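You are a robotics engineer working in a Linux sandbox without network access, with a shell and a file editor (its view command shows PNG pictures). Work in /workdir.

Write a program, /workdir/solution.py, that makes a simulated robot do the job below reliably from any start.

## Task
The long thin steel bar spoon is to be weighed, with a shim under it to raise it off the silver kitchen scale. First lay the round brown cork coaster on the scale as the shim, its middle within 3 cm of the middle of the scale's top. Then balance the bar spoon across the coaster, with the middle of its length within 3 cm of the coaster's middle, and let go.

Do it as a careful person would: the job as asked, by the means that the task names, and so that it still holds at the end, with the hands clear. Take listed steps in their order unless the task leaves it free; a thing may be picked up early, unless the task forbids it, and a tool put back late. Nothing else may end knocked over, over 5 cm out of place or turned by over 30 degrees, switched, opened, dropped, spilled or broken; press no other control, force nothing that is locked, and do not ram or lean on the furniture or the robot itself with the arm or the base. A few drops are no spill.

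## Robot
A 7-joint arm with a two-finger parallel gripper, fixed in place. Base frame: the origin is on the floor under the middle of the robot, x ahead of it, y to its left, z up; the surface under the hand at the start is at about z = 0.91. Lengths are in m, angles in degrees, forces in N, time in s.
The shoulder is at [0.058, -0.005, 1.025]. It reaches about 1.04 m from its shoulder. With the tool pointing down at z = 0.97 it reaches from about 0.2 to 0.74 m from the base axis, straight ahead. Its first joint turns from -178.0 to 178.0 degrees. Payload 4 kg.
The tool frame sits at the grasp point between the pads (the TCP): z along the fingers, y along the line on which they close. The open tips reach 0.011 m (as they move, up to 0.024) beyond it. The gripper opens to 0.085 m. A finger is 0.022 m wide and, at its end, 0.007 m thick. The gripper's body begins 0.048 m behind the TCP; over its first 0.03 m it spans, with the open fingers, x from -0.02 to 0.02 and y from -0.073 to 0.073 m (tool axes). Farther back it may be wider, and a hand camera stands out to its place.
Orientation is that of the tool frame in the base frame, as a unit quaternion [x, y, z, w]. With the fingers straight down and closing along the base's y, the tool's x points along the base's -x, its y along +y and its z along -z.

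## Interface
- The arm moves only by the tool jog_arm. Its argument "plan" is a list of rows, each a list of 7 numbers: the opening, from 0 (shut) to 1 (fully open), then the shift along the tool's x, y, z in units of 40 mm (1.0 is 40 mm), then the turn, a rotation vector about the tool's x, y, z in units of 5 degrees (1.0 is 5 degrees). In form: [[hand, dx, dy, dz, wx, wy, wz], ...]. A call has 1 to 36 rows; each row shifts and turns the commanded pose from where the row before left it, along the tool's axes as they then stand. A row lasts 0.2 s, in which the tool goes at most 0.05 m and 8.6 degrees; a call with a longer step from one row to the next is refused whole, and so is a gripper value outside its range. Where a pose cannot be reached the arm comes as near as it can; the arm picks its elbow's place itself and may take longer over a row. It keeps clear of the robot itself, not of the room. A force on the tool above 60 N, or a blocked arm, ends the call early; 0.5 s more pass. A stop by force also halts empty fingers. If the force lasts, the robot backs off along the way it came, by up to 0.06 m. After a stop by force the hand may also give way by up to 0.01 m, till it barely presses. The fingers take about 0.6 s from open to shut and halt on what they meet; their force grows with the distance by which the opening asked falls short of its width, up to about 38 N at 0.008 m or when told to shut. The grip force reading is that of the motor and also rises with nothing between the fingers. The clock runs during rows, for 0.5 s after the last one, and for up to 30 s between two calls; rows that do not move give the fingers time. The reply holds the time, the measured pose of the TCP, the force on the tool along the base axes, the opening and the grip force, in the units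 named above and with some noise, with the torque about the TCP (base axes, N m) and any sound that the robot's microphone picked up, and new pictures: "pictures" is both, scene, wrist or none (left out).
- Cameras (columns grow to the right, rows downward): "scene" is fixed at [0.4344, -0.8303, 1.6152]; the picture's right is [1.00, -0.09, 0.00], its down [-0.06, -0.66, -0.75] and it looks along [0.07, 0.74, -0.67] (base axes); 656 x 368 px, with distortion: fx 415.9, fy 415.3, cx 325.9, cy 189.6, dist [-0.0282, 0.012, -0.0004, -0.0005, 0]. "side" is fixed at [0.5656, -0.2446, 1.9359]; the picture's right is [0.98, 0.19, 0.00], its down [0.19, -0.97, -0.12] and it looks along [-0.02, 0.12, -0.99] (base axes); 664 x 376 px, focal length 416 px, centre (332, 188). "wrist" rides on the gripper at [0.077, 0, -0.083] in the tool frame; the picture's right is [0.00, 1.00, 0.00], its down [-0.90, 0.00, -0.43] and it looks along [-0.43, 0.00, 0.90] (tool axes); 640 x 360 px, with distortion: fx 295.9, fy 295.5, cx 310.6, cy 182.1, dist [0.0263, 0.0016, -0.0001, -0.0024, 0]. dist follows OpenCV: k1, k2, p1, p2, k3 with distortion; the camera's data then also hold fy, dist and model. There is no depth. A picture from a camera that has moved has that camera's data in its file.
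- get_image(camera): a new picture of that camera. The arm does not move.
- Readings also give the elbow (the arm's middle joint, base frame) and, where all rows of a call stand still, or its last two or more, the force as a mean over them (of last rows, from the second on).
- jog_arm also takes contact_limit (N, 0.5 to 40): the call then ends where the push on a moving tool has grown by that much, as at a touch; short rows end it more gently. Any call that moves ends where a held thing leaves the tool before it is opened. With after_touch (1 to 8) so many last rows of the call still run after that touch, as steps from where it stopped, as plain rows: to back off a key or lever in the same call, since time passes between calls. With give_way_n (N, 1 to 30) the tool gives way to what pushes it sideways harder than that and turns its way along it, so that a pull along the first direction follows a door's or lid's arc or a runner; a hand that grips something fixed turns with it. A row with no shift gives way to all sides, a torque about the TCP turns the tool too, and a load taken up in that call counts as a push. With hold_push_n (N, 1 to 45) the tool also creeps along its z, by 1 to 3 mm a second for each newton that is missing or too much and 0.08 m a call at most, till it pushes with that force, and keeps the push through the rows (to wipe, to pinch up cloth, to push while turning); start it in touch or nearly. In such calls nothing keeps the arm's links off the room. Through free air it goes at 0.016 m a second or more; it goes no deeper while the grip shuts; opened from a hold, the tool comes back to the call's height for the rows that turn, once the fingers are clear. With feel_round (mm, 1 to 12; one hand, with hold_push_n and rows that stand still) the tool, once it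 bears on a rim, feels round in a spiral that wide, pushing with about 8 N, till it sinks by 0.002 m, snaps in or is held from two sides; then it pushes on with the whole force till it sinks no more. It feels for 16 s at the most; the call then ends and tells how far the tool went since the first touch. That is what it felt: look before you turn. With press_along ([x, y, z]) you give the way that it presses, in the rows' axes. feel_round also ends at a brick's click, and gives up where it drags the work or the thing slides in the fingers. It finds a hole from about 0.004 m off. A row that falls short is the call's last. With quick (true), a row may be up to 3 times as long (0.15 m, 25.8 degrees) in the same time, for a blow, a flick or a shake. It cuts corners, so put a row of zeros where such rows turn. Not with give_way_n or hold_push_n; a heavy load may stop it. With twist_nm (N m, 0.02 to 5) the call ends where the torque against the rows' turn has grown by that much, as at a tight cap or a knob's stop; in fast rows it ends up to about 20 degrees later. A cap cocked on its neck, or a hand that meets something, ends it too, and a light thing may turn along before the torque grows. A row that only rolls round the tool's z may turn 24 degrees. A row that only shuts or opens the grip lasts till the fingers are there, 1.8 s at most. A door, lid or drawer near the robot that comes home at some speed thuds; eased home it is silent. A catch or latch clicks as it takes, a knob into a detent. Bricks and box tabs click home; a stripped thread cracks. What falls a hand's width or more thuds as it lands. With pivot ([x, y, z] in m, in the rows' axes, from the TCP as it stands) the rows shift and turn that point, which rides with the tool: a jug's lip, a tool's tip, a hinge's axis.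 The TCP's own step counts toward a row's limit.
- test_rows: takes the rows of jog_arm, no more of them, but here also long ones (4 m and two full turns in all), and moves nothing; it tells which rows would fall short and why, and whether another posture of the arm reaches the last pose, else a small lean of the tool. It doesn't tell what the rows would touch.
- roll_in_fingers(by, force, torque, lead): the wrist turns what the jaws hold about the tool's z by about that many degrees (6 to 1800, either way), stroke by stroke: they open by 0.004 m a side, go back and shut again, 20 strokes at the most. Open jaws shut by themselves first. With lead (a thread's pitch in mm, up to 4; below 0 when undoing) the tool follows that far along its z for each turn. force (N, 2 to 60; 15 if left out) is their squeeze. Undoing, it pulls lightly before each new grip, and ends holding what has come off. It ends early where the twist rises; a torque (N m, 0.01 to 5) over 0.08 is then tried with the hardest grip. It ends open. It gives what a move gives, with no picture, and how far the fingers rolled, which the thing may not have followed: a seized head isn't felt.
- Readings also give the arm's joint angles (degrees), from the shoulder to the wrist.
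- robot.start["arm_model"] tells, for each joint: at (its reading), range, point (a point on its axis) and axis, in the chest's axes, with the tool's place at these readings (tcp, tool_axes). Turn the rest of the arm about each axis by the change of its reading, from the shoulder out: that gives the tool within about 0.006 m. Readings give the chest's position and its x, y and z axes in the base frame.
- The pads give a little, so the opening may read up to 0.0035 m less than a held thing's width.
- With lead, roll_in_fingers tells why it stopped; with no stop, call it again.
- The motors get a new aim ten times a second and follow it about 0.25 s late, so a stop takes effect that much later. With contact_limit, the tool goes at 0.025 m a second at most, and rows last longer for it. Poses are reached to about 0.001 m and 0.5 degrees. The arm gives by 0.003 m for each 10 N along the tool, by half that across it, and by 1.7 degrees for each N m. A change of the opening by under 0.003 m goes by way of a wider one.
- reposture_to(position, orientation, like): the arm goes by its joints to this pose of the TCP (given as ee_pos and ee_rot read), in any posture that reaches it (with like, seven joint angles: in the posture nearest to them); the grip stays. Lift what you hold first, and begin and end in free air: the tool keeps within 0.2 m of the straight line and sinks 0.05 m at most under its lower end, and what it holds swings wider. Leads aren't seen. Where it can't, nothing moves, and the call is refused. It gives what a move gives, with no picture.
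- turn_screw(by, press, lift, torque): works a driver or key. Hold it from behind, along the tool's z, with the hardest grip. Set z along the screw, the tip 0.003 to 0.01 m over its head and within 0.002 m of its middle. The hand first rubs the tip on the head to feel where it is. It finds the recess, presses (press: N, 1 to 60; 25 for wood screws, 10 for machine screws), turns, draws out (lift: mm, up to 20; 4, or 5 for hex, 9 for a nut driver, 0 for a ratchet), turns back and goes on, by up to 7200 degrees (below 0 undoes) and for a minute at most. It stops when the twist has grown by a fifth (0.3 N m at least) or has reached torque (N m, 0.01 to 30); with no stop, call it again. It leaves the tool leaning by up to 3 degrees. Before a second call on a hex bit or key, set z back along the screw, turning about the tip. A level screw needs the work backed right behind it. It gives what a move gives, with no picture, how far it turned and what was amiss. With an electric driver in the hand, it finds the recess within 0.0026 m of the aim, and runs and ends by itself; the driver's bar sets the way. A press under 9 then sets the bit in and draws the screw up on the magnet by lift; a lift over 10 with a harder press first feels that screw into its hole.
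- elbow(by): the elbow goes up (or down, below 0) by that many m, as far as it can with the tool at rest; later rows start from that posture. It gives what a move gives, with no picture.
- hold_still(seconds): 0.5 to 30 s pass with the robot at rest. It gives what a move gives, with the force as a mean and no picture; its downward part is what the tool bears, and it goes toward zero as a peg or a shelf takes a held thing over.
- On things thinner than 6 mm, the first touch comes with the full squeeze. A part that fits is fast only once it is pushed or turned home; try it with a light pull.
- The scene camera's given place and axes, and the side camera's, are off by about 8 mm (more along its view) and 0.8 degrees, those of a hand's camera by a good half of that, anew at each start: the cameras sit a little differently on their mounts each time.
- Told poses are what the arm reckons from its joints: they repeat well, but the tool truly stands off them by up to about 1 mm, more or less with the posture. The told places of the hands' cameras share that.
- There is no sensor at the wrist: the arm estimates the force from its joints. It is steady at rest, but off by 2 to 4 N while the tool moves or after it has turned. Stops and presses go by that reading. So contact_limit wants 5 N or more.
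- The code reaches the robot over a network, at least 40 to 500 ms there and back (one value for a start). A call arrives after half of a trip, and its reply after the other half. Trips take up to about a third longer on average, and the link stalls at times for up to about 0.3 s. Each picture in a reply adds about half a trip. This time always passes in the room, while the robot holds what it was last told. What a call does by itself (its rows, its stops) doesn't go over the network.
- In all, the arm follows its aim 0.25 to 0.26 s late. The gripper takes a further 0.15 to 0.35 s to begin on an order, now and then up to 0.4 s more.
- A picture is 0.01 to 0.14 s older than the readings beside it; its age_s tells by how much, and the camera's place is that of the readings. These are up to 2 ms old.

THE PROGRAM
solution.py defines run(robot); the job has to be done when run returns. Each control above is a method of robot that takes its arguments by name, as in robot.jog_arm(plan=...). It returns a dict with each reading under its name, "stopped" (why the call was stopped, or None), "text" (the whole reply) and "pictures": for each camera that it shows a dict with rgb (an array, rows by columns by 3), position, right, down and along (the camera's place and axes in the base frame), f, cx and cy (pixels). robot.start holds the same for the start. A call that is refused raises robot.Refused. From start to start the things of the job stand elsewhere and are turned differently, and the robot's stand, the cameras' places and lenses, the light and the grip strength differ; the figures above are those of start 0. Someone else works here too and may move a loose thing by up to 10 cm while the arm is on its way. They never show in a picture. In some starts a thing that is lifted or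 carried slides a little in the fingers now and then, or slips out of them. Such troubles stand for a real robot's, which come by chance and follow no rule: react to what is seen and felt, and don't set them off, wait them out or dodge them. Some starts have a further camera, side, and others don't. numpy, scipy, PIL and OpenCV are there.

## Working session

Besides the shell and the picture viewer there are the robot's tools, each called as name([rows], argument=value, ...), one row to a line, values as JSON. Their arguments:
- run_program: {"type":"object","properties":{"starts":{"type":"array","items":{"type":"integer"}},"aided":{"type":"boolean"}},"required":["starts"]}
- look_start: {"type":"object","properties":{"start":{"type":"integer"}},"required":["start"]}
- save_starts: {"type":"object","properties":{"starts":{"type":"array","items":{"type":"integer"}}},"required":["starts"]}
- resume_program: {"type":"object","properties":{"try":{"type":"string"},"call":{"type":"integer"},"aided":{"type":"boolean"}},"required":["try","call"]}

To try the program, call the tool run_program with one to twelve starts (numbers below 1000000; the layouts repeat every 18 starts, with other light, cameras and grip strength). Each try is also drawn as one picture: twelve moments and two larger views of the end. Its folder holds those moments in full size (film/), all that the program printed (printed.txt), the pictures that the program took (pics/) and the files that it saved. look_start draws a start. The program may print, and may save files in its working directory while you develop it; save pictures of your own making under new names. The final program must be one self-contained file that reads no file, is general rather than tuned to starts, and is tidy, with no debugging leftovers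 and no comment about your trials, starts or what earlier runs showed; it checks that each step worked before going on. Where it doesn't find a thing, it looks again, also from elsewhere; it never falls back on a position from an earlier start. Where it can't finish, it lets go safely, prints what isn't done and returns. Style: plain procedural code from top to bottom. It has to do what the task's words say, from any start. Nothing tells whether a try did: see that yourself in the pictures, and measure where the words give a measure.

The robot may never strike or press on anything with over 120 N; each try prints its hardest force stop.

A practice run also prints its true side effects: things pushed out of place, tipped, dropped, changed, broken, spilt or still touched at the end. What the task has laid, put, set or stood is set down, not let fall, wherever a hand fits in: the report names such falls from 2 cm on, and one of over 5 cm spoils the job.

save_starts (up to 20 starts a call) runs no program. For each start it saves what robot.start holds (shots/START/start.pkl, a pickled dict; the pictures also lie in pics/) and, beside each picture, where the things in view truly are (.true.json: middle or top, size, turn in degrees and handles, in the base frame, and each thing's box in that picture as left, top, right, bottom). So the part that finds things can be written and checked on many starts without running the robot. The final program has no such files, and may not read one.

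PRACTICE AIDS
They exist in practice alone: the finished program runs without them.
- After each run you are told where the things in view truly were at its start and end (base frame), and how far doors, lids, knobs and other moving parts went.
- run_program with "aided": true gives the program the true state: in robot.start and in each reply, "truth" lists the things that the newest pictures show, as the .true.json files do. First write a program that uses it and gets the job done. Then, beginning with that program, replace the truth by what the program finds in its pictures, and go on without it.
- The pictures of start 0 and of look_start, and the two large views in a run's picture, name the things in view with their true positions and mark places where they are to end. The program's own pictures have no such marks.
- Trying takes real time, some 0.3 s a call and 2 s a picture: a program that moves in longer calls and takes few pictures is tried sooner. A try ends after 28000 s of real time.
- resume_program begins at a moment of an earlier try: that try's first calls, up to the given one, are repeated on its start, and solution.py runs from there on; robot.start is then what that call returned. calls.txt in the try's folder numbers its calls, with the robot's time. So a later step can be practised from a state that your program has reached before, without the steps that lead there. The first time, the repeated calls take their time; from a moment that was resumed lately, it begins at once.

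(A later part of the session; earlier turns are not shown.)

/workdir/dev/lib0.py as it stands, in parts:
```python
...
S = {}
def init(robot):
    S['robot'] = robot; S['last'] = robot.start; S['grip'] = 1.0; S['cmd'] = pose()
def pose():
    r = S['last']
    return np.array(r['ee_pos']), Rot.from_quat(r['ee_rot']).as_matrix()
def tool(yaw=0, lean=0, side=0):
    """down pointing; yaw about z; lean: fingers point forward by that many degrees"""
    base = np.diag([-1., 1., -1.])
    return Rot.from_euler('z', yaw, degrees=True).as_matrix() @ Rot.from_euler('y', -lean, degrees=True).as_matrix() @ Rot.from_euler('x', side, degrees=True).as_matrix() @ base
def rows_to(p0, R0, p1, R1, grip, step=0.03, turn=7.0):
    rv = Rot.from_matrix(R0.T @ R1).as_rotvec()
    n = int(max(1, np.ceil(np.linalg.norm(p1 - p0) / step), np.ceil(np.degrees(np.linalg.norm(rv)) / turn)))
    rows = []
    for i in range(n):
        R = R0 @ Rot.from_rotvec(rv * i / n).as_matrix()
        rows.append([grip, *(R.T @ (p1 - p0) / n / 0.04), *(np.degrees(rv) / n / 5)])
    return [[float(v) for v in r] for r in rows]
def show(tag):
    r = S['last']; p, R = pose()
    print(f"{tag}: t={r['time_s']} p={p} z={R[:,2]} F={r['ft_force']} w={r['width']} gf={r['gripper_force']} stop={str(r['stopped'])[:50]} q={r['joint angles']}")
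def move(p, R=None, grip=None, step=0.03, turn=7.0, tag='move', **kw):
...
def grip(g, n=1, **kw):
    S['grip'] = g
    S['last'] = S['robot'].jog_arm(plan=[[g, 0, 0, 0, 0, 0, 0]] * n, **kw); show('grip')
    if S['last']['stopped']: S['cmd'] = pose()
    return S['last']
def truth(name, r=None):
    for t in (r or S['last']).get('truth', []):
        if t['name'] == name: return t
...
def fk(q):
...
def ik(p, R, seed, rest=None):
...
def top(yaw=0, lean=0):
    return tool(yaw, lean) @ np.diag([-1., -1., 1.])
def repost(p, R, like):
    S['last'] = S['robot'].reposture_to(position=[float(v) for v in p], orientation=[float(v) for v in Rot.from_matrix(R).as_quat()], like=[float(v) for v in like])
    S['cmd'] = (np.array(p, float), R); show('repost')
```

run_program(starts=[9,1], aided=true)

```text
start 9: the program ran to its end; ended at 25 s after 8 calls; force stops 0; side effects: none; picture: runs/005_start9/film.png
truly, at the start (base frame, m): coaster middle [0.85, 0.068, 0.913], turned -180.0 degrees; kitchen scale middle [0.55, -0.374, 0.919], turned -46.0 degrees; bar spoon middle [0.715, -0.033, 0.914], turned 0.0 degrees; top back bar drawer middle [0.625, -0.193, 0.787], slid to 0.0 (shut 0.0, open 0.475); kitchen scale tare button middle [0.527, -0.473, 0.929], slid to -0.0 (shut 0.0, open 0.002); tall glass middle [0.81, -0.09, 0.985], turned -90.0 degrees
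truly, at the end (base frame, m): coaster middle [0.85, 0.068, 0.913], turned -180.0 degrees; kitchen scale middle [0.55, -0.374, 0.919], turned -46.0 degrees; bar spoon middle [0.715, -0.033, 0.914], turned 0.0 degrees; kitchen scale tare button middle [0.527, -0.473, 0.929], slid to -0.0 (shut 0.0, open 0.002); pineapple middle [0.85, -0.33, 1.045], turned -90.0 degrees; tall glass middle [0.81, -0.09, 0.985], turned -90.0 degrees
truly, parts that move: top back bar drawer slides from 0 (shut) to 475 (open) mm: 0 at the start, 0 to 0 on the way, 0 at the end; kitchen scale tare button slides from 0 (shut) to 2 (open) mm: -0 at the start, -0 to -0 on the way, -0 at the end; tap spout turns from 0 (shut) to 60 (open) degrees: 0 at the start, 0 to 0 on the way, 0 at the end
[-14.174   -4.2962   6.0578  89.9341 -10.4401  66.2835  22.1533]
repost: t=9.7 p=[ 0.4803 -0.1003  1.1997] z=[ 0.4986 -0.0044 -0.8668] F=[-5.5, 7.4, -0.6] w=0.0851 gf=0.1 stop=None q=[-11.7, -4.3, 8.1, 90.0, -9.8, 66.1, 21.6]
move: t=12.2 p=[ 0.4799 -0.2989  1.2009] z=[ 0.3466  0.0023 -0.938 ] F=[-5.4, 6.0, -1.8] w=0.0851 gf=0.0 stop=None q=[-32.1, 17.4, 18.7, 61.3, -20.8, 88.6, 47.4]
move: t=14.9 p=[ 0.4809 -0.1008  1.1995] z=[ 0.3408  0.002  -0.9401] F=[-6.8, 6.7, -2.4] w=0.0851 gf=0.0 stop=None q=[-10.1, 2.6, 8.5, 79.2, -6.8, 79.5, 18.7]
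move: t=16.9 p=[0.4802 0.1    1.1996] z=[ 0.3408 -0.002  -0.9401] F=[-5.1, 5.7, -3.3] w=0.0851 gf=0.1 stop=None q=[9.3, 2.9, -8.7, 78.8, 6.6, 79.4, -18.0]
move: t=18.9 p=[0.5803 0.1001 1.15  ] z=[ 0.7649  0.0018 -0.6441] F=[-5.6, 6.9, -0.6] w=0.0851 gf=0.1 stop=None q=[9.4, 0.5, -9.8, 107.4, 32.7, 27.7, -42.2]
move: t=22.2 p=[ 0.5804 -0.0994  1.1493] z=[ 0.7667  0.     -0.6421] F=[-7.0, 5.3, -0.7] w=0.0851 gf=0.1 stop=None q=[-2.6, -0.3, 17.0, 108.3, -33.4, 27.7, 43.2]
move: t=24.2 p=[ 0.5804 -0.3002  1.1497] z=[ 0.7649  0.0018 -0.6441] F=[-6.5, 5.9, -0.8] w=0.0851 gf=0.1 stop=None q=[-23.5, 16.0, 31.1, 90.9, -59.3, 54.8, 78.8]

start 1: the program ran to its end; ended at 20 s after 8 calls; force stops 0; side effects: none; picture: runs/005_start1/film.png
truly, at the start (base frame, m): coaster middle [0.506, -0.03, 0.913], turned 177.0 degrees; kitchen scale middle [0.657, -0.305, 0.919], turned -86.0 degrees; bar spoon middle [0.734, 0.074, 0.914], turned 0.0 degrees; tall glass middle [0.767, -0.04, 0.985], turned -90.0 degrees; kitchen scale tare button middle [0.575, -0.366, 0.929], slid to -0.0 (shut 0.0, open 0.002)
truly, at the end (base frame, m): coaster middle [0.506, -0.03, 0.913], turned 177.0 degrees; kitchen scale middle [0.657, -0.305, 0.919], turned -86.0 degrees; bar spoon middle [0.734, 0.074, 0.914], turned 0.0 degrees; kitchen scale tare button middle [0.575, -0.366, 0.929], slid to -0.0 (shut 0.0, open 0.002); pineapple middle [0.9, -0.28, 1.045], turned -90.0 degrees; tall glass middle [0.767, -0.04, 0.985], turned -90.0 degrees
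truly, parts that move: kitchen scale tare button slides from 0 (shut) to 2 (open) mm: -0 at the start, -0 to -0 on the way, -0 at the end
[-14.2109  -4.2591   6.0726  89.9506 -10.4756  66.2369  22.2166]
repost: t=6.8 p=[ 0.4801 -0.1003  1.2001] z=[ 0.5019  0.0019 -0.8649] F=[-1.8, 0.5, 10.5] w=0.0851 gf=0.1 stop=None q=[-14.9, -4.3, 5.7, 90.0, -10.8, 66.2, 22.6]
move: t=9.1 p=[ 0.4806 -0.2989  1.2005] z=[ 0.3445 -0.0016 -0.9388] F=[-0.3, -0.3, 7.6] w=0.0851 gf=0.1 stop=None q=[-31.7, 17.4, 18.9, 61.3, -20.6, 88.5, 47.4]
move: t=11.5 p=[ 0.4808 -0.1006  1.1996] z=[ 0.3426  0.     -0.9395] F=[-3.3, -0.7, 9.0] w=0.0851 gf=0.1 stop=None q=[-9.8, 2.4, 8.7, 79.4, -6.7, 79.2, 18.6]
move: t=13.1 p=[0.4797 0.1006 1.1999] z=[ 0.3426 -0.0059 -0.9395] F=[-1.5, -0.7, 9.0] w=0.0851 gf=0.1 stop=None q=[9.7, 2.8, -8.7, 78.9, 6.9, 79.4, -18.4]
move: t=15.5 p=[0.58   0.1004 1.1505] z=[ 0.7638  0.0008 -0.6455] F=[-1.8, 1.7, 8.6] w=0.0851 gf=0.1 stop=None q=[9.6, 0.5, -9.6, 107.2, 32.5, 28.1, -41.9]
move: t=18.4 p=[ 0.5795 -0.0992  1.1499] z=[ 0.7638  0.0008 -0.6455] F=[-1.7, 0.8, 10.0] w=0.0851 gf=0.1 stop=None q=[-2.7, -0.4, 16.9, 108.2, -33.0, 28.1, 43.0]
move: t=20.1 p=[ 0.5803 -0.2999  1.1491] z=[ 0.7638  0.0053 -0.6455] F=[-1.7, 1.0, 9.2] w=0.0851 gf=0.0 stop=None q=[-23.1, 16.2, 31.7, 90.7, -59.4, 55.2, 78.9]
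```

```bash
cd /workdir; ls runs/005_start9; cat > dev/mont.py <<'E'
import sys,cv2,numpy as np
out=sys.argv[1]; cols=int(sys.argv[2]); sc=float(sys.argv[3])
ims=[cv2.imread(f) for f in sys.argv[4:]]
h=max(i.shape[0] for i in ims); w=max(i.shape[1] for i in ims)
rows=(len(ims)+cols-1)//cols
M=np.zeros((rows*h,cols*w,3),np.uint8)
for k,i in enumerate(ims): M[k//cols*h:k//cols*h+i.shape[0],k%cols*w:k%cols*w+i.shape[1]]=i
cv2.imwrite(out,cv2.resize(M,None,fx=sc,fy=sc,interpolation=cv2.INTER_AREA if sc<1 else cv2.INTER_CUBIC))
E
ls runs/005_start9/pics; python3 dev/mont.py dev/m.png 3 1 runs/005_start9/pics/00[2-7]_wrist.png runs/005_start1/pics/00[5-7]_wrist.png
```

```text
calls.txt
film
film.png
pics
printed.txt
shots.pkl
solution.py
000_scene.json
000_scene.png
000_side.json
000_side.png
000_wrist.json
000_wrist.png
003_wrist.json
003_wrist.png
004_wrist.json
004_wrist.png
006_wrist.json
006_wrist.png
007_wrist.json
007_wrist.png
008_wrist.json
008_wrist.png
010_wrist.json
010_wrist.png
011_scene.json
011_scene.png
```

View /workdir/dev/m.png

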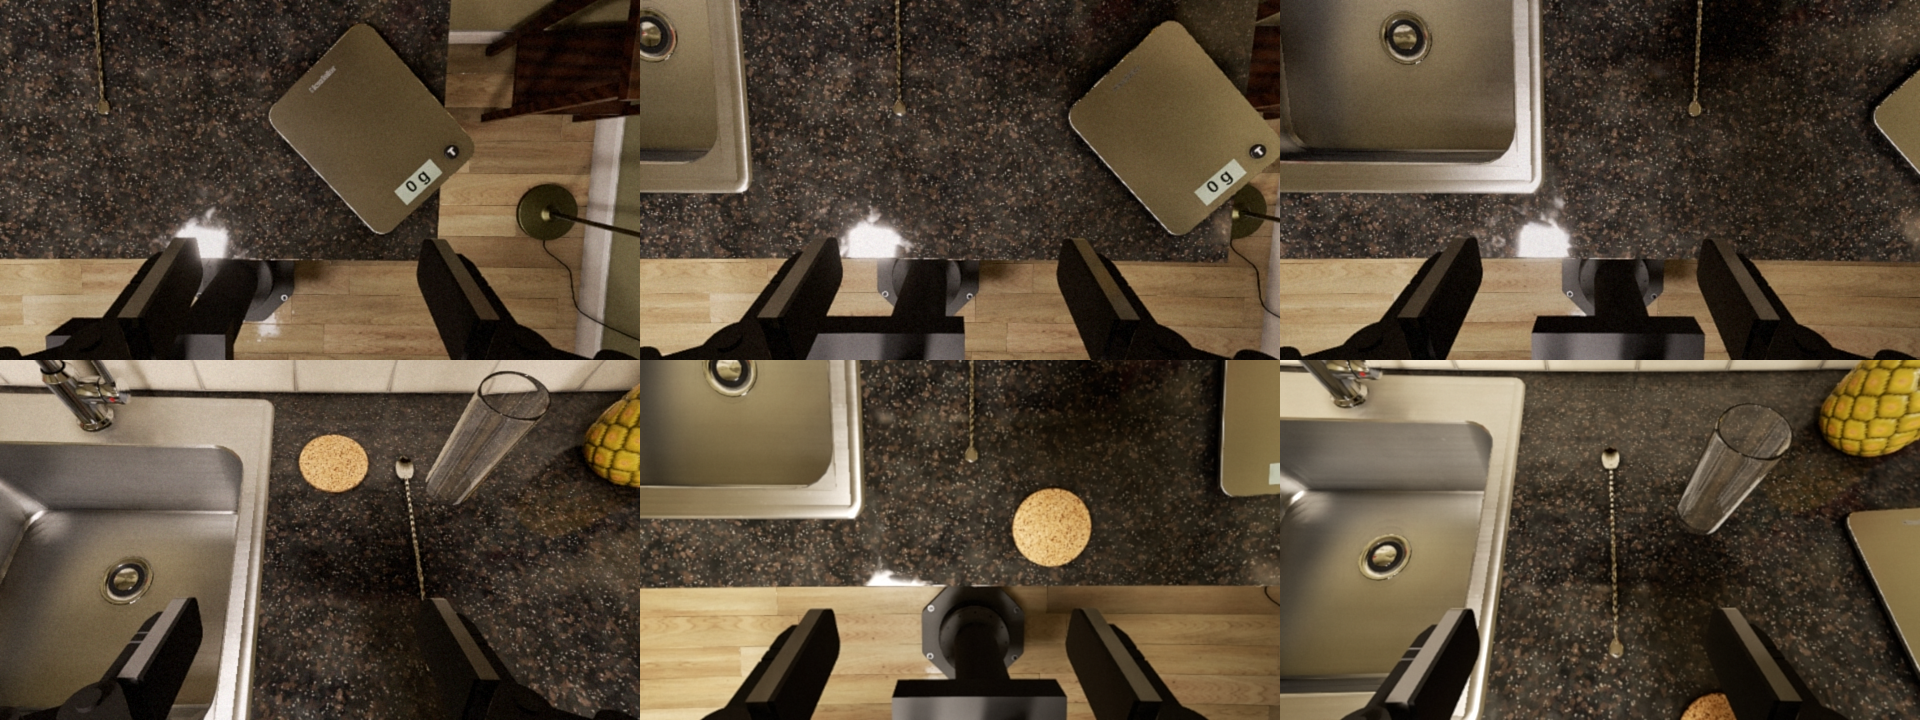

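```bash
cd /workdir; cat > dev/vis0.py <<'E'
import numpy as np, cv2, pickle, json
def project(cam, P):
    d = np.asarray(P, float) - cam['position']
    z = d @ cam['along']
    zz = np.where(z > 1e-3, z, np.nan)
    x, y = d @ cam['right'] / zz, d @ cam['down'] / zz
    k1, k2, p1, p2, k3 = cam.get('dist', np.zeros(5))
    r2 = x * x + y * y
    r2 = np.where(r2 < 3, r2, np.nan)
    g = 1 + r2 * (k1 + r2 * (k2 + r2 * k3))
    u = x * g + 2 * p1 * x * y + p2 * (r2 + 2 * x * x)
    v = y * g + p1 * (r2 + 2 * y * y) + 2 * p2 * x * y
    return np.nan_to_num(np.stack([cam['f'] * u + cam['cx'], cam.get('fy', cam['f']) * v + cam['cy']], -1), nan=-1e4)
def back(cam, uv, z):
    K = np.array([[cam['f'], 0, cam['cx']], [0, cam.get('fy', cam['f']), cam['cy']], [0, 0, 1]])
    n = cv2.undistortPoints(np.array(uv, float).reshape(-1, 1, 2), K, np.array(cam.get('dist', np.zeros(5)), float)).reshape(-1, 2)
    d = n[:, :1] * cam['right'] + n[:, 1:] * cam['down'] + cam['along']
    return cam['position'] + d * ((z - cam['position'][2]) / d[:, 2:])
E
python3 - <<'E'
import sys; sys.path.insert(0,'dev')
from vis0 import *
s=pickle.load(open('runs/005_start1/shots.pkl','rb'))
c=s[2]['pictures']['wrist']
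print(back(c,[(100,226),(450,226),(411,167),(222,150)],0.91))
c=s[3]['pictures']['wrist']
print(back(c,[(100,10),(400,10),(245,20)],0.91))
s=pickle.load(open('runs/005_start9/shots.pkl','rb'))
c=s[1]['pictures']['wrist']
print(back(c,[(100,259),(350,260),(108,190)],0.91))
c=s[3]['pictures']['wrist']
print(back(c,[(100,33),(400,33)],0.91))
# shelf front edge from two fixed cameras
s=pickle.load(open('shots/0/start.pkl','rb'))
for z in (1.3,1.35,1.4,1.45,1.5):
    print(z,back(s['pictures']['side'],[(515,5),(455,370)],z)[:,:2].round(3).tolist(), back(s['pictures']['scene'],[(575,75),(490,5)],z)[:,:2].round(3).tolist())
E
```

```text
[[ 0.42672608  0.37965248  0.91      ]
 [ 0.42517236 -0.08957093  0.91      ]
 [ 0.50529736 -0.03441092  0.91      ]
 [ 0.52797038  0.21613625  0.91      ]]
[[ 1.04961393  0.46125744  0.91      ]
 [ 1.05662096 -0.05644774  0.91      ]
 [ 1.0308952   0.21278312  0.91      ]]
[[ 0.38214183  0.18293491  0.91      ]
 [ 0.3788107  -0.15494818  0.91      ]
 [ 0.47605157  0.16672406  0.91      ]]
[[ 0.99696201  0.4460065   0.91      ]
 [ 1.0018474  -0.05115149  0.91      ]]
1.3 [[0.785, 0.179], [0.779, -0.399]] [[0.908, -0.228], [0.902, 0.127]]
1.35 [[0.768, 0.146], [0.762, -0.387]] [[0.833, -0.324], [0.828, -0.025]]
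1.4 [[0.75, 0.113], [0.746, -0.375]] [[0.758, -0.419], [0.754, -0.176]]
1.45 [[0.733, 0.079], [0.729, -0.363]] [[0.683, -0.515], [0.679, -0.328]]
1.5 [[0.716, 0.046], [0.712, -0.351]] [[0.607, -0.61], [0.605, -0.48]]
```

```bash
cd /workdir; cat > dev/e3.py <<'E'
def run(robot):
    init(robot)
    p = np.array([0.45, -0.47, 1.19]); R = top(0, 0)
    q = ik(p, R, [-45, 20, 0, 60, 0, 90, 45]); print(q)
    repost(p, R, q)
    shots = []
    for R, g in [(tool(0,0,25)@np.diag([-1.,-1,1]), 1), (tool(0,0,25)@np.diag([-1.,-1,1]), 0), (top(-90,-25), 0), (top(-90,-25), 1)]:
        r = move(p, R, grip=g, step=0.045)
        r = grip(g, pictures='both')
        shots.append(r)
    pickle.dump(shots, open('shots.pkl', 'wb'))
E
cat dev/lib0.py dev/e3.py > solution.py
```

```text
(no output)
```

run_program(starts=[0])

```text
start 0: the program crashed; ended at 0 s after 0 calls; force stops 0; side effects: none; picture: runs/006_start0/film.png
truly, at the start (base frame, m): coaster middle [0.481, -0.051, 0.913], turned -88.0 degrees; kitchen scale middle [0.555, -0.36, 0.919], turned 101.0 degrees; bar spoon middle [0.73, 0.097, 0.914], turned 0.0 degrees; kitchen scale tare button middle [0.628, -0.289, 0.929], slid to -0.0 (shut 0.0, open 0.002)
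truly, at the end (base frame, m): coaster middle [0.481, -0.051, 0.913], turned -88.0 degrees; kitchen scale middle [0.555, -0.36, 0.919], turned 101.0 degrees; bar spoon middle [0.73, 0.097, 0.914], turned 0.0 degrees; kitchen scale tare button middle [0.628, -0.289, 0.929], slid to -0.0 (shut 0.0, open 0.002)
truly, parts that move: kitchen scale tare button slides from 0 (shut) to 2 (open) mm: -0 at the start, -0 to -0 on the way, -0 at the end
None
Traceback (most recent call last):
  File "solution.py", line 80, in run
    repost(p, R, q)
    ~~~~~~^^^^^^^^^
  File "solution.py", line 74, in repost
    S['last'] = S['robot'].reposture_to(position=[float(v) for v in p], orientation=[float(v) for v in Rot.from_matrix(R).as_quat()], like=[float(v) for v in like])
                                                                                                                                                              ^^^^
TypeError: 'NoneType' object is not iterable
```

```bash
cd /workdir; sed -i 's/\[0.45, -0.47, 1.19\]/[0.42, -0.36, 1.12]/' dev/e3.py; sed -i 's/tool(0,0,25)/tool(0,0,35)/g; s/top(-90,-25)/top(-90,-10)/g' dev/e3.py; python3 - <<'E'
s=open('/workdir/dev/e3.py').read()
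s=s.replace("[(tool(0,0,35)@np.diag([-1.,-1,1]), 1), (tool(0,0,35)@np.diag([-1.,-1,1]), 0), (top(-90,-10), 0), (top(-90,-10), 1)]","[(tool(0,0,-35)@np.diag([-1.,-1,1]), 1), (tool(0,0,-35)@np.diag([-1.,-1,1]), 0), (top(-90,35), 0), (top(-90,35), 1)]")
open('/workdir/dev/e3.py','w').write(s)
E
cat dev/lib0.py dev/e3.py > solution.py
```

```text
(no output)
```

run_program(starts=[0], aided=true)

```text
start 0: the program ran to its end; ended at 22 s after 9 calls; force stops 0; side effects: none; picture: runs/007_start0/film.png
truly, at the start (base frame, m): coaster middle [0.481, -0.051, 0.913], turned -88.0 degrees; kitchen scale middle [0.555, -0.36, 0.919], turned 101.0 degrees; bar spoon middle [0.73, 0.097, 0.914], turned 0.0 degrees; kitchen scale tare button middle [0.628, -0.289, 0.929], slid to -0.0 (shut 0.0, open 0.002)
truly, at the end (base frame, m): coaster middle [0.481, -0.051, 0.913], turned -88.0 degrees; kitchen scale middle [0.555, -0.36, 0.919], turned 101.0 degrees; bar spoon middle [0.73, 0.097, 0.914], turned 0.0 degrees; kitchen scale tare button middle [0.628, -0.289, 0.929], slid to -0.0 (shut 0.0, open 0.002); pineapple middle [0.85, -0.33, 1.045], turned -90.0 degrees
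truly, parts that move: kitchen scale tare button slides from 0 (shut) to 2 (open) mm: -0 at the start, -0 to -0 on the way, -0 at the end; top back bar drawer slides from 0 (shut) to 475 (open) mm: 0 at the start, 0 to 0 on the way, 0 at the end
[-45.0429  27.8283   0.2219  56.2345  -0.1042  95.9386  45.2349]
repost: t=10.2 p=[ 0.4198 -0.3601  1.12  ] z=[-0.    -0.004 -1.   ] F=[-3.2, -1.9, -1.1] w=0.0853 gf=0.2 stop=None q=[-45.6, 27.7, -0.9, 56.5, 0.5, 95.7, 44.6]
move: t=11.8 p=[ 0.4204 -0.3602  1.1199] z=[-0.0031 -0.5723 -0.82  ] F=[-3.0, -3.3, -0.3] w=0.0853 gf=0.0 stop=None q=[-25.0, 13.2, 2.7, 87.9, 33.3, 65.3, 16.7]
grip: t=12.6 p=[ 0.4202 -0.3602  1.12  ] z=[-0.0012 -0.5739 -0.8189] F=[-2.8, -4.0, -0.5] w=0.0853 gf=0.1 stop=None q=[-25.0, 13.1, 2.7, 88.0, 33.4, 65.3, 16.6]
move: t=14.3 p=[ 0.4203 -0.3603  1.1199] z=[-0.0012 -0.5739 -0.8189] F=[-2.5, -3.8, -0.9] w=0.0 gf=30.2 stop=None q=[-25.0, 13.1, 2.7, 88.0, 33.4, 65.3, 16.6]
grip: t=15.1 p=[ 0.4203 -0.3603  1.1199] z=[-0.0012 -0.5739 -0.8189] F=[-2.3, -3.9, -0.5] w=0.0 gf=30.8 stop=None q=[-25.0, 13.1, 2.7, 88.0, 33.4, 65.3, 16.6]
move: t=18.3 p=[ 0.4204 -0.3601  1.1198] z=[ 0.0023 -0.5743 -0.8186] F=[-3.2, -2.8, -0.5] w=0.0 gf=30.7 stop=None q=[-15.6, 13.0, 14.8, 88.5, 30.0, 63.5, -70.5]
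grip: t=19.1 p=[ 0.4202 -0.3602  1.1198] z=[ 0.0018 -0.5732 -0.8194] F=[-3.2, -3.1, -0.5] w=0.0 gf=30.1 stop=None q=[-15.6, 13.0, 14.8, 88.5, 30.0, 63.5, -70.4]
move: t=20.7 p=[ 0.4202 -0.3602  1.1199] z=[ 0.0018 -0.5732 -0.8194] F=[-2.9, -2.9, -0.5] w=0.0853 gf=0.1 stop=None q=[-15.6, 13.0, 14.8, 88.5, 30.0, 63.5, -70.4]
grip: t=21.5 p=[ 0.4202 -0.3602  1.1199] z=[ 0.0018 -0.5732 -0.8194] F=[-2.9, -3.1, -0.5] w=0.0853 gf=0.0 stop=None q=[-15.6, 13.0, 14.8, 88.5, 30.0, 63.5, -70.4]
```

```bash
cd /workdir; python3 - <<'E'
import sys; sys.path.insert(0,'dev')
from vis0 import *
from scipy.spatial.transform import Rotation as Rot
s=pickle.load(open('runs/007_start0/shots.pkl','rb'))
out=[]
for k,r in enumerate(s):
    c=r['pictures']['scene']; p=np.array(r['ee_pos']); R=Rot.from_quat(r['ee_rot']).as_matrix()
    a,b=np.meshgrid(np.arange(-0.15,0.15,0.00075),np.arange(-0.32,0.05,0.00075))
    ax=R[:,0] if k<2 else R[:,1]
    P=p+a[...,None]*ax+b[...,None]*R[:,2]
    uv=project(c,P).astype(np.float32)
    im=cv2.remap(c['rgb'],uv[...,0],uv[...,1],cv2.INTER_CUBIC)
    im=(255*(im/255.)**0.5).astype(np.uint8)
    for x in np.arange(-0.1,0.11,0.05):
        X=int((x+0.15)/0.00075); im[::4,X]=(0,255,0)
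    for z in np.arange(-0.3,0.05,0.05):
        Z=int((z+0.32)/0.00075); im[Z,::4]=(0,255,0)
    out.append(im)
cv2.imwrite('dev/m.png',np.hstack(out)[:,:,::-1])
E
```

```text
(no output)
```

View /workdir/dev/m.png

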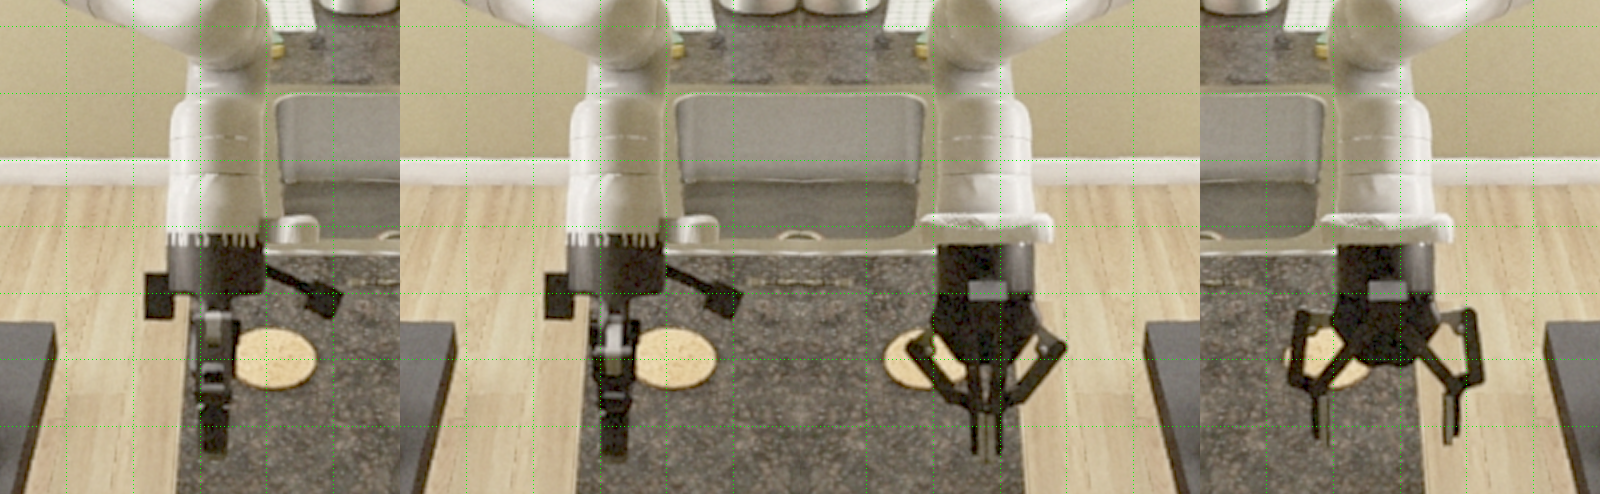

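```bash
cd /workdir; cat >> dev/lib0.py <<'E'
def flat(az, pitch, sgn):
    a, p = np.radians([az, pitch])
    z = np.array([np.cos(p)*np.cos(a), np.cos(p)*np.sin(a), -np.sin(p)])
    x = sgn*np.array([-np.sin(a), np.cos(a), 0])
    return np.column_stack([x, np.cross(z, x), z])
E
cat > dev/e4.py <<'E'
def run(robot):
    init(robot)
    p = np.array([0.48, -0.05, 1.1]); R = top(0, 0)
    q = ik(p, R, [-12, 0, 0, 90, 0, 60, 0]); print(q)
    repost(p, R, q)
    c = np.array(truth('coaster', robot.start)['centre'])
    for k in range(6):
        move([c[0]+0.02, c[1], 0.97], R, grip=0, pictures='wrist')
        c0, c = c, np.array(truth('coaster')['centre']); print(c)
        if np.linalg.norm(c-c0) < 0.002: break
    move([c[0]+0.02, c[1], 0.948], R)
    move([c[0]+0.02, c[1], 0.92], R, contact_limit=6, step=0.003)
    z = pose()[0][2]
    edge = 0.426
    move([c[0]+0.02, c[1], z], R, hold_push_n=6)
    move([edge+0.014+0.02, -0.06, S['cmd'][0][2]], R, step=0.008, hold_push_n=6, pictures='both')
    print(S['last']['text'])
    print(truth('coaster'))
    S['cmd'] = pose()
    move([edge+0.034, -0.06, 1.02], R, pictures='wrist')
    c = np.array(truth('coaster')['centre']); print(c)
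    az = 40
    G = flat(az, 0, 1)
    tip = c - 0.026*G[:,2] + 0.008*G[:,0]
    g = tip - 0.024*G[:,2]
    pre = g - 0.07*G[:,2]
    up = pre + [0,0,0.12]
    for seed in ([-60,10,0,130,-90,-90,0],[-60,10,0,130,90,-90,0],[-60,10,0,130,-90,90,0],[-60,10,0,130,90,90,0]):
        for q7 in (-90,0,90):
            print(seed, q7, ik(g, G, seed[:6]+[q7]), ik(up, G, seed[:6]+[q7]))
    print(robot.test_rows(plan=rows_to(*S['cmd'], up, G, 0.4, 1, 1000)+rows_to(up, G, pre, G, 0.4, 1, 1000)+rows_to(pre, G, g, G, 0.4, 1, 1000)))
E
cat dev/lib0.py dev/e4.py > solution.py
```

```text
(no output)
```

run_program(starts=[1], aided=true)

```text
start 1: the program ran to its end; ended at 18 s after 8 calls; force stops 0; side effects: none; picture: runs/008_start1/film.png
truly, at the start (base frame, m): coaster middle [0.506, -0.03, 0.913], turned 177.0 degrees; kitchen scale middle [0.657, -0.305, 0.919], turned -86.0 degrees; bar spoon middle [0.734, 0.074, 0.914], turned 0.0 degrees; tall glass middle [0.767, -0.04, 0.985], turned -90.0 degrees; kitchen scale tare button middle [0.575, -0.366, 0.929], slid to -0.0 (shut 0.0, open 0.002)
truly, at the end (base frame, m): coaster middle [0.469, -0.05, 0.913], turned 176.0 degrees; kitchen scale middle [0.657, -0.305, 0.919], turned -86.0 degrees; bar spoon middle [0.734, 0.074, 0.914], turned 0.0 degrees; tall glass middle [0.767, -0.04, 0.985], turned -90.0 degrees; kitchen scale tare button middle [0.575, -0.366, 0.929], slid to -0.0 (shut 0.0, open 0.002)
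truly, parts that move: kitchen scale tare button slides from 0 (shut) to 2 (open) mm: -0 at the start, -0 to -0 on the way, -0 at the end; top back bar drawer slides from 0 (shut) to 475 (open) mm: 0 at the start, 0 to 0 on the way, 0 at the end
  78.8288]
[-60, 10, 0, 130, 90, -90, 0] 0 [-67.7663  62.5769  -3.3666 130.1685 105.2545 -83.6663 101.4325] [-79.3582  41.035   -3.2488 129.2092 116.8799 -92.5386  80.2971]
[-60, 10, 0, 130, 90, -90, 0] 90 [-63.1086  62.3679   2.5371 130.3331 104.4325 -89.0169 102.8368] [-71.9651  40.8885   6.7574 129.4882 116.2126 -98.3479  83.1919]
[-60, 10, 0, 130, -90, 90, 0] -90 [-63.1419  62.3818   2.5578 130.4611 -75.5303  88.9883 -77.0155] [-72.0202  40.8991   6.7756 129.6046 -63.7085  98.3101 -96.6723]
[-60, 10, 0, 130, -90, 90, 0] 0 [-58.582   62.5866   8.3428 130.623  -76.1785  94.2517 -75.708 ] [-64.7607  41.588   16.6837 129.8778 -64.0136 104.1592 -93.7768]
[-60, 10, 0, 130, -90, 90, 0] 90 [-114.2733  109.3547  -77.6042  128.7588   29.0419   24.1259  173.    ] [-122.6605   93.6575  -92.2415  127.7972    7.2235   35.192   173.    ]
[-60, 10, 0, 130, 90, 90, 0] -90 [-73.998   63.5476 -11.2223 130.079  -73.3464  76.4301 -80.4825] [-80.4233  41.131   -4.5862 129.2987 -62.9429  91.6902 -99.9723]
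[-60, 10, 0, 130, 90, 90, 0] 0 [-65.6127  62.4295  -0.5406 130.3879 -75.1288  86.1521 -77.7427] [-71.1579  40.9226   7.9441 129.6373 -63.7684  98.9899 -96.3366]
[-60, 10, 0, 130, 90, 90, 0] 90 [-52.1066  63.5751  16.6162 130.8582 -76.8885 101.91   -73.9177] [-52.6814  44.9346  33.7929 130.3155 -63.6249 115.     -88.2073]
{'stopped': None, 'text': 'would fall short: row 1, 2 (row 1: joint 4 at its end (1 is at the shoulder); short by 0.051 m and 69.0 degrees; another posture of the arm reaches the last pose)', 'would fall short': 'row 1, 2 (row 1: joint 4 at its end (1 is at the shoulder); short by 0.051 m and 69.0 degrees; another posture of the arm reaches the last pose)', 'truth': [{'name': 'coaster', 'centre': [0.469, -0.05, 0.913], 'size': [0.1, 0.1, 0.006], 'yaw': 176.0, 'tilt': 0, 'foot_top_z': [0.91, 0.916]}, {'name': 'kitchen scale', 'centre': [0.657, -0.305, 0.919], 'size': [0.17, 0.22, 0.018], 'yaw': -86.0, 'tilt': 0, 'foot_top_z': [0.91, 0.928]}, {'name': 'bar spoon', 'centre': [0.734, 0.074, 0.914], 'size': [0.29, 0.024, 0.007], 'yaw': 0.0, 'tilt': 0, 'foot_top_z': [0.91, 0.917], 'handles': [[0.691, 0.074, 0.913]]}, {'name': 'tall glass', 'centre': [0.767, -0.04, 0.985], 'size': [0.064, 0.062, 0.15], 'yaw': -90.0, 'tilt': 0, 'foot_top_z': [0.91, 1.06]}, {'name': 'kitchen scale tare button', 'centre': [0.575, -0.366, 0.929], 'handles': [[0.575, -0.366, 0.931]], 'moves': 'slides', 'axis': [0.0, 0.0, -1.0], 'now': -0.0, 'shut_open': [0.0, 0.002]}], 'pictures': {}}
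```

```bash
cd /workdir; head -32 runs/008_start1/printed.txt | cut -c1-260
```

```text
[-8.9181 15.1728 -2.6449 78.7718  0.6943 86.0704  6.321 ]
repost: t=7.6 p=[ 0.4801 -0.05    1.1002] z=[-0.002  0.002 -1.   ] F=[-2.5, -1.5, 7.4] w=0.0851 gf=0.1 stop=None q=[-7.8, 15.2, -1.2, 78.7, 0.2, 86.3, 6.6]
move: t=9.7 p=[ 0.5261 -0.0298  0.9698] z=[ 0.002  0.004 -1.   ] F=[-1.8, -1.8, 7.7] w=0.0 gf=28.4 stop=None q=[-5.1, 25.2, -1.7, 88.5, 0.6, 66.2, 3.2]
[ 0.506 -0.03   0.913]
move: t=10.5 p=[ 0.5261 -0.0298  0.9479] z=[ 0.     0.004 -1.   ] F=[-1.9, -2.3, 8.9] w=0.0 gf=28.2 stop=None q=[-5.1, 26.5, -1.7, 90.8, 0.7, 62.6, 3.2]
move: t=12.2 p=[ 0.526  -0.0298  0.9399] z=[ 0.     0.004 -1.   ] F=[-0.8, 0.0, -0.3] w=0.0 gf=28.1 stop=stopped in row 6: the force on the tool changed by q=[-5.1, 27.0, -1.7, 91.6, 0.7, 61.4, 3.2]
move: t=13.0 p=[ 0.5261 -0.0296  0.9399] z=[-0.    -0.006 -1.   ] F=[-1.3, 0.1, 3.7] w=0.0 gf=25.0 stop=None q=[-4.6, 27.1, -1.5, 91.5, 1.1, 61.4, 2.7]
move: t=15.5 p=[ 0.4625 -0.0596  0.9397] z=[ 0.008 -0.004 -1.   ] F=[2.5, 3.2, 7.8] w=0.0 gf=24.7 stop=None q=[-9.4, 19.7, -1.2, 103.5, 0.7, 56.4, 7.9]
time_s: 15.5
ee_pos: [0.4625, -0.0596, 0.9397]
ee_rot: [1.0, 0.0, 0.004, 0.002]
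ft_force: [2.5, 3.2, 7.8]
ft_torque: [-0.25, -0.08, 0.06]
width: 0.0
gripper_force: 24.7
joint angles: [-9.4, 19.7, -1.2, 103.5, 0.7, 56.4, 7.9]
elbow: [0.1992, -0.0279, 1.4209]
joints allow a turn about the tool's z of: [250.0, -230.0]
chest position: [-0.0001, 0.0002, 1.0248]
chest axes: [[1.0, 0.0, 0.0], [0.0, 1.0, -0.0001], [0.0, 0.0001, 1.0]]
{'name': 'coaster', 'centre': [0.47, -0.05, 0.913], 'size': [0.1, 0.1, 0.006], 'yaw': 176.0, 'tilt': 0, 'foot_top_z': [0.91, 0.916]}
move: t=16.8 p=[ 0.4578 -0.0608  1.0165] z=[-0.004  0.002 -1.   ] F=[0.5, -0.6, -1.2] w=0.0 gf=28.1 stop=None q=[-9.7, 14.9, -1.1, 94.8, 0.3, 70.6, 8.6]
[ 0.469 -0.05   0.913]
[-60, 10, 0, 130, -90, -90, 0] -90 None None
[-60, 10, 0, 130, -90, -90, 0] 0 [-113.8421  107.1251  -75.8081  128.8506 -157.518   -22.848    -0.3987] [-122.6807   93.4812  -92.2457  127.8365 -173.      -35.1547   -6.8088]
[-60, 10, 0, 130, -90, -90, 0] 90 [-112.7384  102.7218  -71.9525  128.8591 -173.      -21.5104   15.3421] None
[-60, 10, 0, 130, 90, -90, 0] -90 [-70.3333  62.8489  -6.6302 130.0722 105.7812 -80.7085 100.5934] [-83.0062  41.3978  -8.1952 129.0714 117.3382 -89.6549  78.8288]
[-60, 10, 0, 130, 90, -90, 0] 0 [-67.7663  62.5769  -3.3666 130.1685 105.2545 -83.6663 101.4325] [-79.3582  41.035   -3.2488 129.2092 116.8799 -92.5386  80.2971]
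[-60, 10, 0, 130, 90, -90, 0] 90 [-63.1086  62.3679   2.5371 130.3331 104.4325 -89.0169 102.8368] [-71.9651  40.8885   6.7574 129.4882 116.2126 -98.3479  83.1919]
[-60, 10, 0, 130, -90, 90, 0] -90 [-63.1419  62.3818   2.5578 130.4611 -75.5303  88.9883 -77.0155] [-72.0202  40.8991   6.7756 129.6046 -63.7085  98.3101 -96.6723]
[-60, 10, 0, 130, -90, 90, 0] 0 [-58.582   62.5866   8.3428 130.623  -76.1785  94.2517 -75.708 ] [-64.7607  41.588   16.6837 129.8778 -64.0136 104.1592 -93.7768]
[-60, 10, 0, 130, -90, 90, 0] 90 [-114.2733  109.3547  -77.6042  128.7588   29.0419   24.1259  173.    ] [-122.6605   93.6575  -92.2415  127.7972    7.2235   35.192   173.    ]
```

```bash
cd /workdir; cat >> dev/lib0.py <<'E'
def swing(p, R, seed, grip=None, **kw):
    """joint-linear path sent as rows"""
    q0 = np.array(S['last']['joint angles']); q1 = ik(np.array(p), R, seed)
    print('swing', q0, q1)
    if grip is not None: S['grip'] = grip
    n = int(np.ceil(np.abs(q1-q0).max()/5))
    P0, R0 = S['cmd']; rows = []
    for i in range(1, n+1):
        P1, R1 = fk(q0+(q1-q0)*i/n)[:2] if i < n else (np.array(p), R)
        R1 = Rot.from_matrix(R1).as_matrix()
        rows += rows_to(P0, R0, P1, R1, S['grip'], 0.045, 8); P0, R0 = P1, R1
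    while rows:
        S['last'] = S['robot'].jog_arm(plan=rows[:36], **kw); rows = rows[36:]
    S['cmd'] = pose() if S['last']['stopped'] else (np.array(p, float), R)
    show('swing')
E
cat > dev/e4.py <<'E'
def run(robot):
    init(robot)
    p = np.array([0.48, -0.05, 1.1]); R = top(0, 0)
    q = ik(p, R, [-12, 0, 0, 90, 0, 60, 0]); print(q)
    repost(p, R, q)
    c = np.array(truth('coaster', robot.start)['centre'])
    for k in range(6):
        move([c[0]+0.05, c[1], 0.96], R, grip=1, pictures='wrist')
        c0, c = c, np.array(truth('coaster')['centre']); print(c)
        if np.linalg.norm(c-c0) < 0.002: break
    z = 0.9235
    move([c[0]+0.05, c[1], z], R, step=0.01)
    edge = 0.426
    move([edge+0.014+0.037, -0.06, z], R, step=0.008, pictures='both')
    print(truth('coaster'))
    move([edge+0.056, -0.06, z], R)
    move([edge+0.056, -0.06, 1.02], R, pictures='wrist')
    c = np.array(truth('coaster')['centre']); print(c)
    az = 40
    G = flat(az, 0, 1)
    tip = c - 0.026*G[:,2] + 0.008*G[:,0]
    g = tip - 0.024*G[:,2]
    pre = g - 0.06*G[:,2]
    up = pre + [0,0,0.12]
    swing(up, G, [-70,40,0,130,-65,95,-95], grip=0.35)
    move(pre, G, pictures='both')
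    move(g, G, step=0.01, pictures='both')
    print(truth('coaster'))
    grip(0, pictures='both')
    print(truth('coaster'))
    move(g+[0,0,0.03], G, step=0.01, pictures='both')
    print(truth('coaster'))
    G2 = flat(az, 35, 1)
    move(g+[0.03,0,0.12], G2, step=0.01, turn=4, pictures='both')
    print(truth('coaster'))
    s = np.array(truth('kitchen scale', robot.start)['centre']); s[2] = 0.928
    # far edge on the scale
    G3 = flat(10, 35, 1)
    h = np.array([np.cos(np.radians(10)), np.sin(np.radians(10)), 0])
    far = s + 0.05*h
    t = far - G3[:,2]*(0.05+0.026+0.024) + 0.008*G3[:,0] + [0,0,0.005]
    move(t+[0,0,0.04], G3, step=0.02, turn=4, pictures='both')
    print(truth('coaster'))
    move(t, G3, step=0.008, pictures='both')
    print(truth('coaster'))
    grip(0.3, pictures='both')
    print(truth('coaster'))
    t2 = t.copy(); t2[2] = 0.928+0.024*np.sin(np.radians(35))+(0.0128+0.007)*np.cos(np.radians(35))+0.003
    move(t2-0.01*h, G3, step=0.005, pictures='both')
    print(truth('coaster'))
    move(t2-0.05*h, G3, step=0.005, pictures='both')
    print(truth('coaster'))
    move(t2-0.05*h+[0,0,0.08], G3, pictures='both')
    print(truth('coaster'))
E
cat dev/lib0.py dev/e4.py > solution.py
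```

```text
(no output)
```

run_program(starts=[1], aided=true)

```text
start 1: the program ran to its end; ended at 47 s after 19 calls; force stops 0; side effects: none; picture: runs/009_start1/film.png
truly, at the start (base frame, m): coaster middle [0.506, -0.03, 0.913], turned 177.0 degrees; kitchen scale middle [0.657, -0.305, 0.919], turned -86.0 degrees; bar spoon middle [0.734, 0.074, 0.914], turned 0.0 degrees; tall glass middle [0.767, -0.04, 0.985], turned -90.0 degrees; kitchen scale tare button middle [0.575, -0.366, 0.929], slid to -0.0 (shut 0.0, open 0.002)
truly, at the end (base frame, m): coaster middle [0.659, -0.305, 0.931], turned 151.0 degrees; kitchen scale middle [0.657, -0.305, 0.919], turned -86.0 degrees; bar spoon middle [0.734, 0.074, 0.914], turned 0.0 degrees; kitchen scale tare button middle [0.575, -0.366, 0.929], slid to -0.0 (shut 0.0, open 0.002); pineapple middle [0.9, -0.28, 1.045], turned -90.0 degrees; tall glass middle [0.767, -0.04, 0.985], turned -90.0 degrees
truly, parts that move: kitchen scale tare button slides from 0 (shut) to 2 (open) mm: -0 at the start, -0 to -0 on the way, -0 at the end; top back bar drawer slides from 0 (shut) to 475 (open) mm: 0 at the start, 0 to 0 on the way, 0 at the end; second back bar drawer slides from 0 (shut) to 475 (open) mm: 0 at the start, 0 to 0 on the way, 0 at the end
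 0.913], 'size': [0.1, 0.1, 0.006], 'yaw': -178.0, 'tilt': 1, 'foot_top_z': [0.91, 0.917]}
move: t=31.4 p=[ 0.3975 -0.0855  0.9441] z=[0.7654 0.6436 0.0006] F=[0.1, -4.6, -3.9] w=0.0061 gf=33.4 stop=None q=[-63.9, 57.2, 8.9, 132.6, -70.1, 94.0, -78.5]
{'name': 'coaster', 'centre': [0.441, -0.06, 0.944], 'size': [0.1, 0.1, 0.006], 'yaw': -178.0, 'tilt': 0, 'foot_top_z': [0.94, 0.947]}
move: t=34.0 p=[ 0.4277 -0.0855  1.0336] z=[ 0.6277  0.5233 -0.5764] F=[1.4, -1.6, -2.2] w=0.0061 gf=32.8 stop=None q=[-40.9, 11.3, 16.8, 125.0, -62.3, 72.0, -136.1]
{'name': 'coaster', 'centre': [0.465, -0.066, 1.005], 'size': [0.1, 0.1, 0.006], 'yaw': 176.0, 'tilt': 35, 'foot_top_z': [0.962, 1.047]}
move: t=37.7 p=[ 0.6245 -0.3026  1.0304] z=[ 0.8055  0.1395 -0.576 ] F=[-3.5, -1.6, -2.7] w=0.0061 gf=33.4 stop=None q=[-35.1, 30.5, 19.0, 95.6, -79.6, 54.7, -159.8]
{'name': 'coaster', 'centre': [0.669, -0.304, 0.999], 'size': [0.1, 0.1, 0.006], 'yaw': 147.0, 'tilt': 35, 'foot_top_z': [0.956, 1.042]}
move: t=39.6 p=[ 0.6237 -0.3021  0.9904] z=[ 0.806   0.139  -0.5754] F=[-1.1, -0.5, -1.5] w=0.0061 gf=33.8 stop=None q=[-36.2, 33.8, 17.4, 98.7, -84.7, 53.3, -152.2]
{'name': 'coaster', 'centre': [0.668, -0.303, 0.959], 'size': [0.1, 0.1, 0.006], 'yaw': 147.0, 'tilt': 35, 'foot_top_z': [0.917, 1.002]}
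grip: t=40.9 p=[ 0.6237 -0.3019  0.9905] z=[ 0.8049  0.1394 -0.5769] F=[-0.8, -0.2, -1.3] w=0.0258 gf=0.0 stop=None q=[-36.2, 33.8, 17.5, 98.6, -84.6, 53.3, -152.2]
{'name': 'coaster', 'centre': [0.665, -0.304, 0.955], 'size': [0.1, 0.1, 0.006], 'yaw': 148.0, 'tilt': 30, 'foot_top_z': [0.917, 0.993]}
move: t=42.9 p=[ 0.6129 -0.3039  0.9612] z=[ 0.8049  0.1394 -0.5769] F=[-1.4, 0.6, -1.6] w=0.0258 gf=0.1 stop=None q=[-37.8, 36.0, 16.6, 101.4, -88.2, 53.5, -145.7]
{'name': 'coaster', 'centre': [0.66, -0.305, 0.94], 'size': [0.1, 0.1, 0.006], 'yaw': 151.0, 'tilt': 11, 'foot_top_z': [0.924, 0.956]}
move: t=45.3 p=[ 0.5742 -0.3112  0.9615] z=[ 0.806   0.139  -0.5754] F=[-1.5, -2.0, -2.3] w=0.0258 gf=0.2 stop=None q=[-41.3, 34.2, 17.6, 105.3, -87.0, 56.5, -142.2]
{'name': 'coaster', 'centre': [0.659, -0.305, 0.931], 'size': [0.1, 0.1, 0.006], 'yaw': 151.0, 'tilt': 0, 'foot_top_z': [0.928, 0.934]}
move: t=46.6 p=[ 0.5742 -0.3103  1.0414] z=[ 0.8043  0.1382 -0.578 ] F=[1.3, -0.1, -2.8] w=0.0258 gf=0.1 stop=None q=[-39.4, 26.7, 19.9, 99.8, -77.2, 58.5, -157.4]
{'name': 'coaster', 'centre': [0.659, -0.305, 0.931], 'size': [0.1, 0.1, 0.006], 'yaw': 151.0, 'tilt': 0, 'foot_top_z': [0.928, 0.934]}
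```

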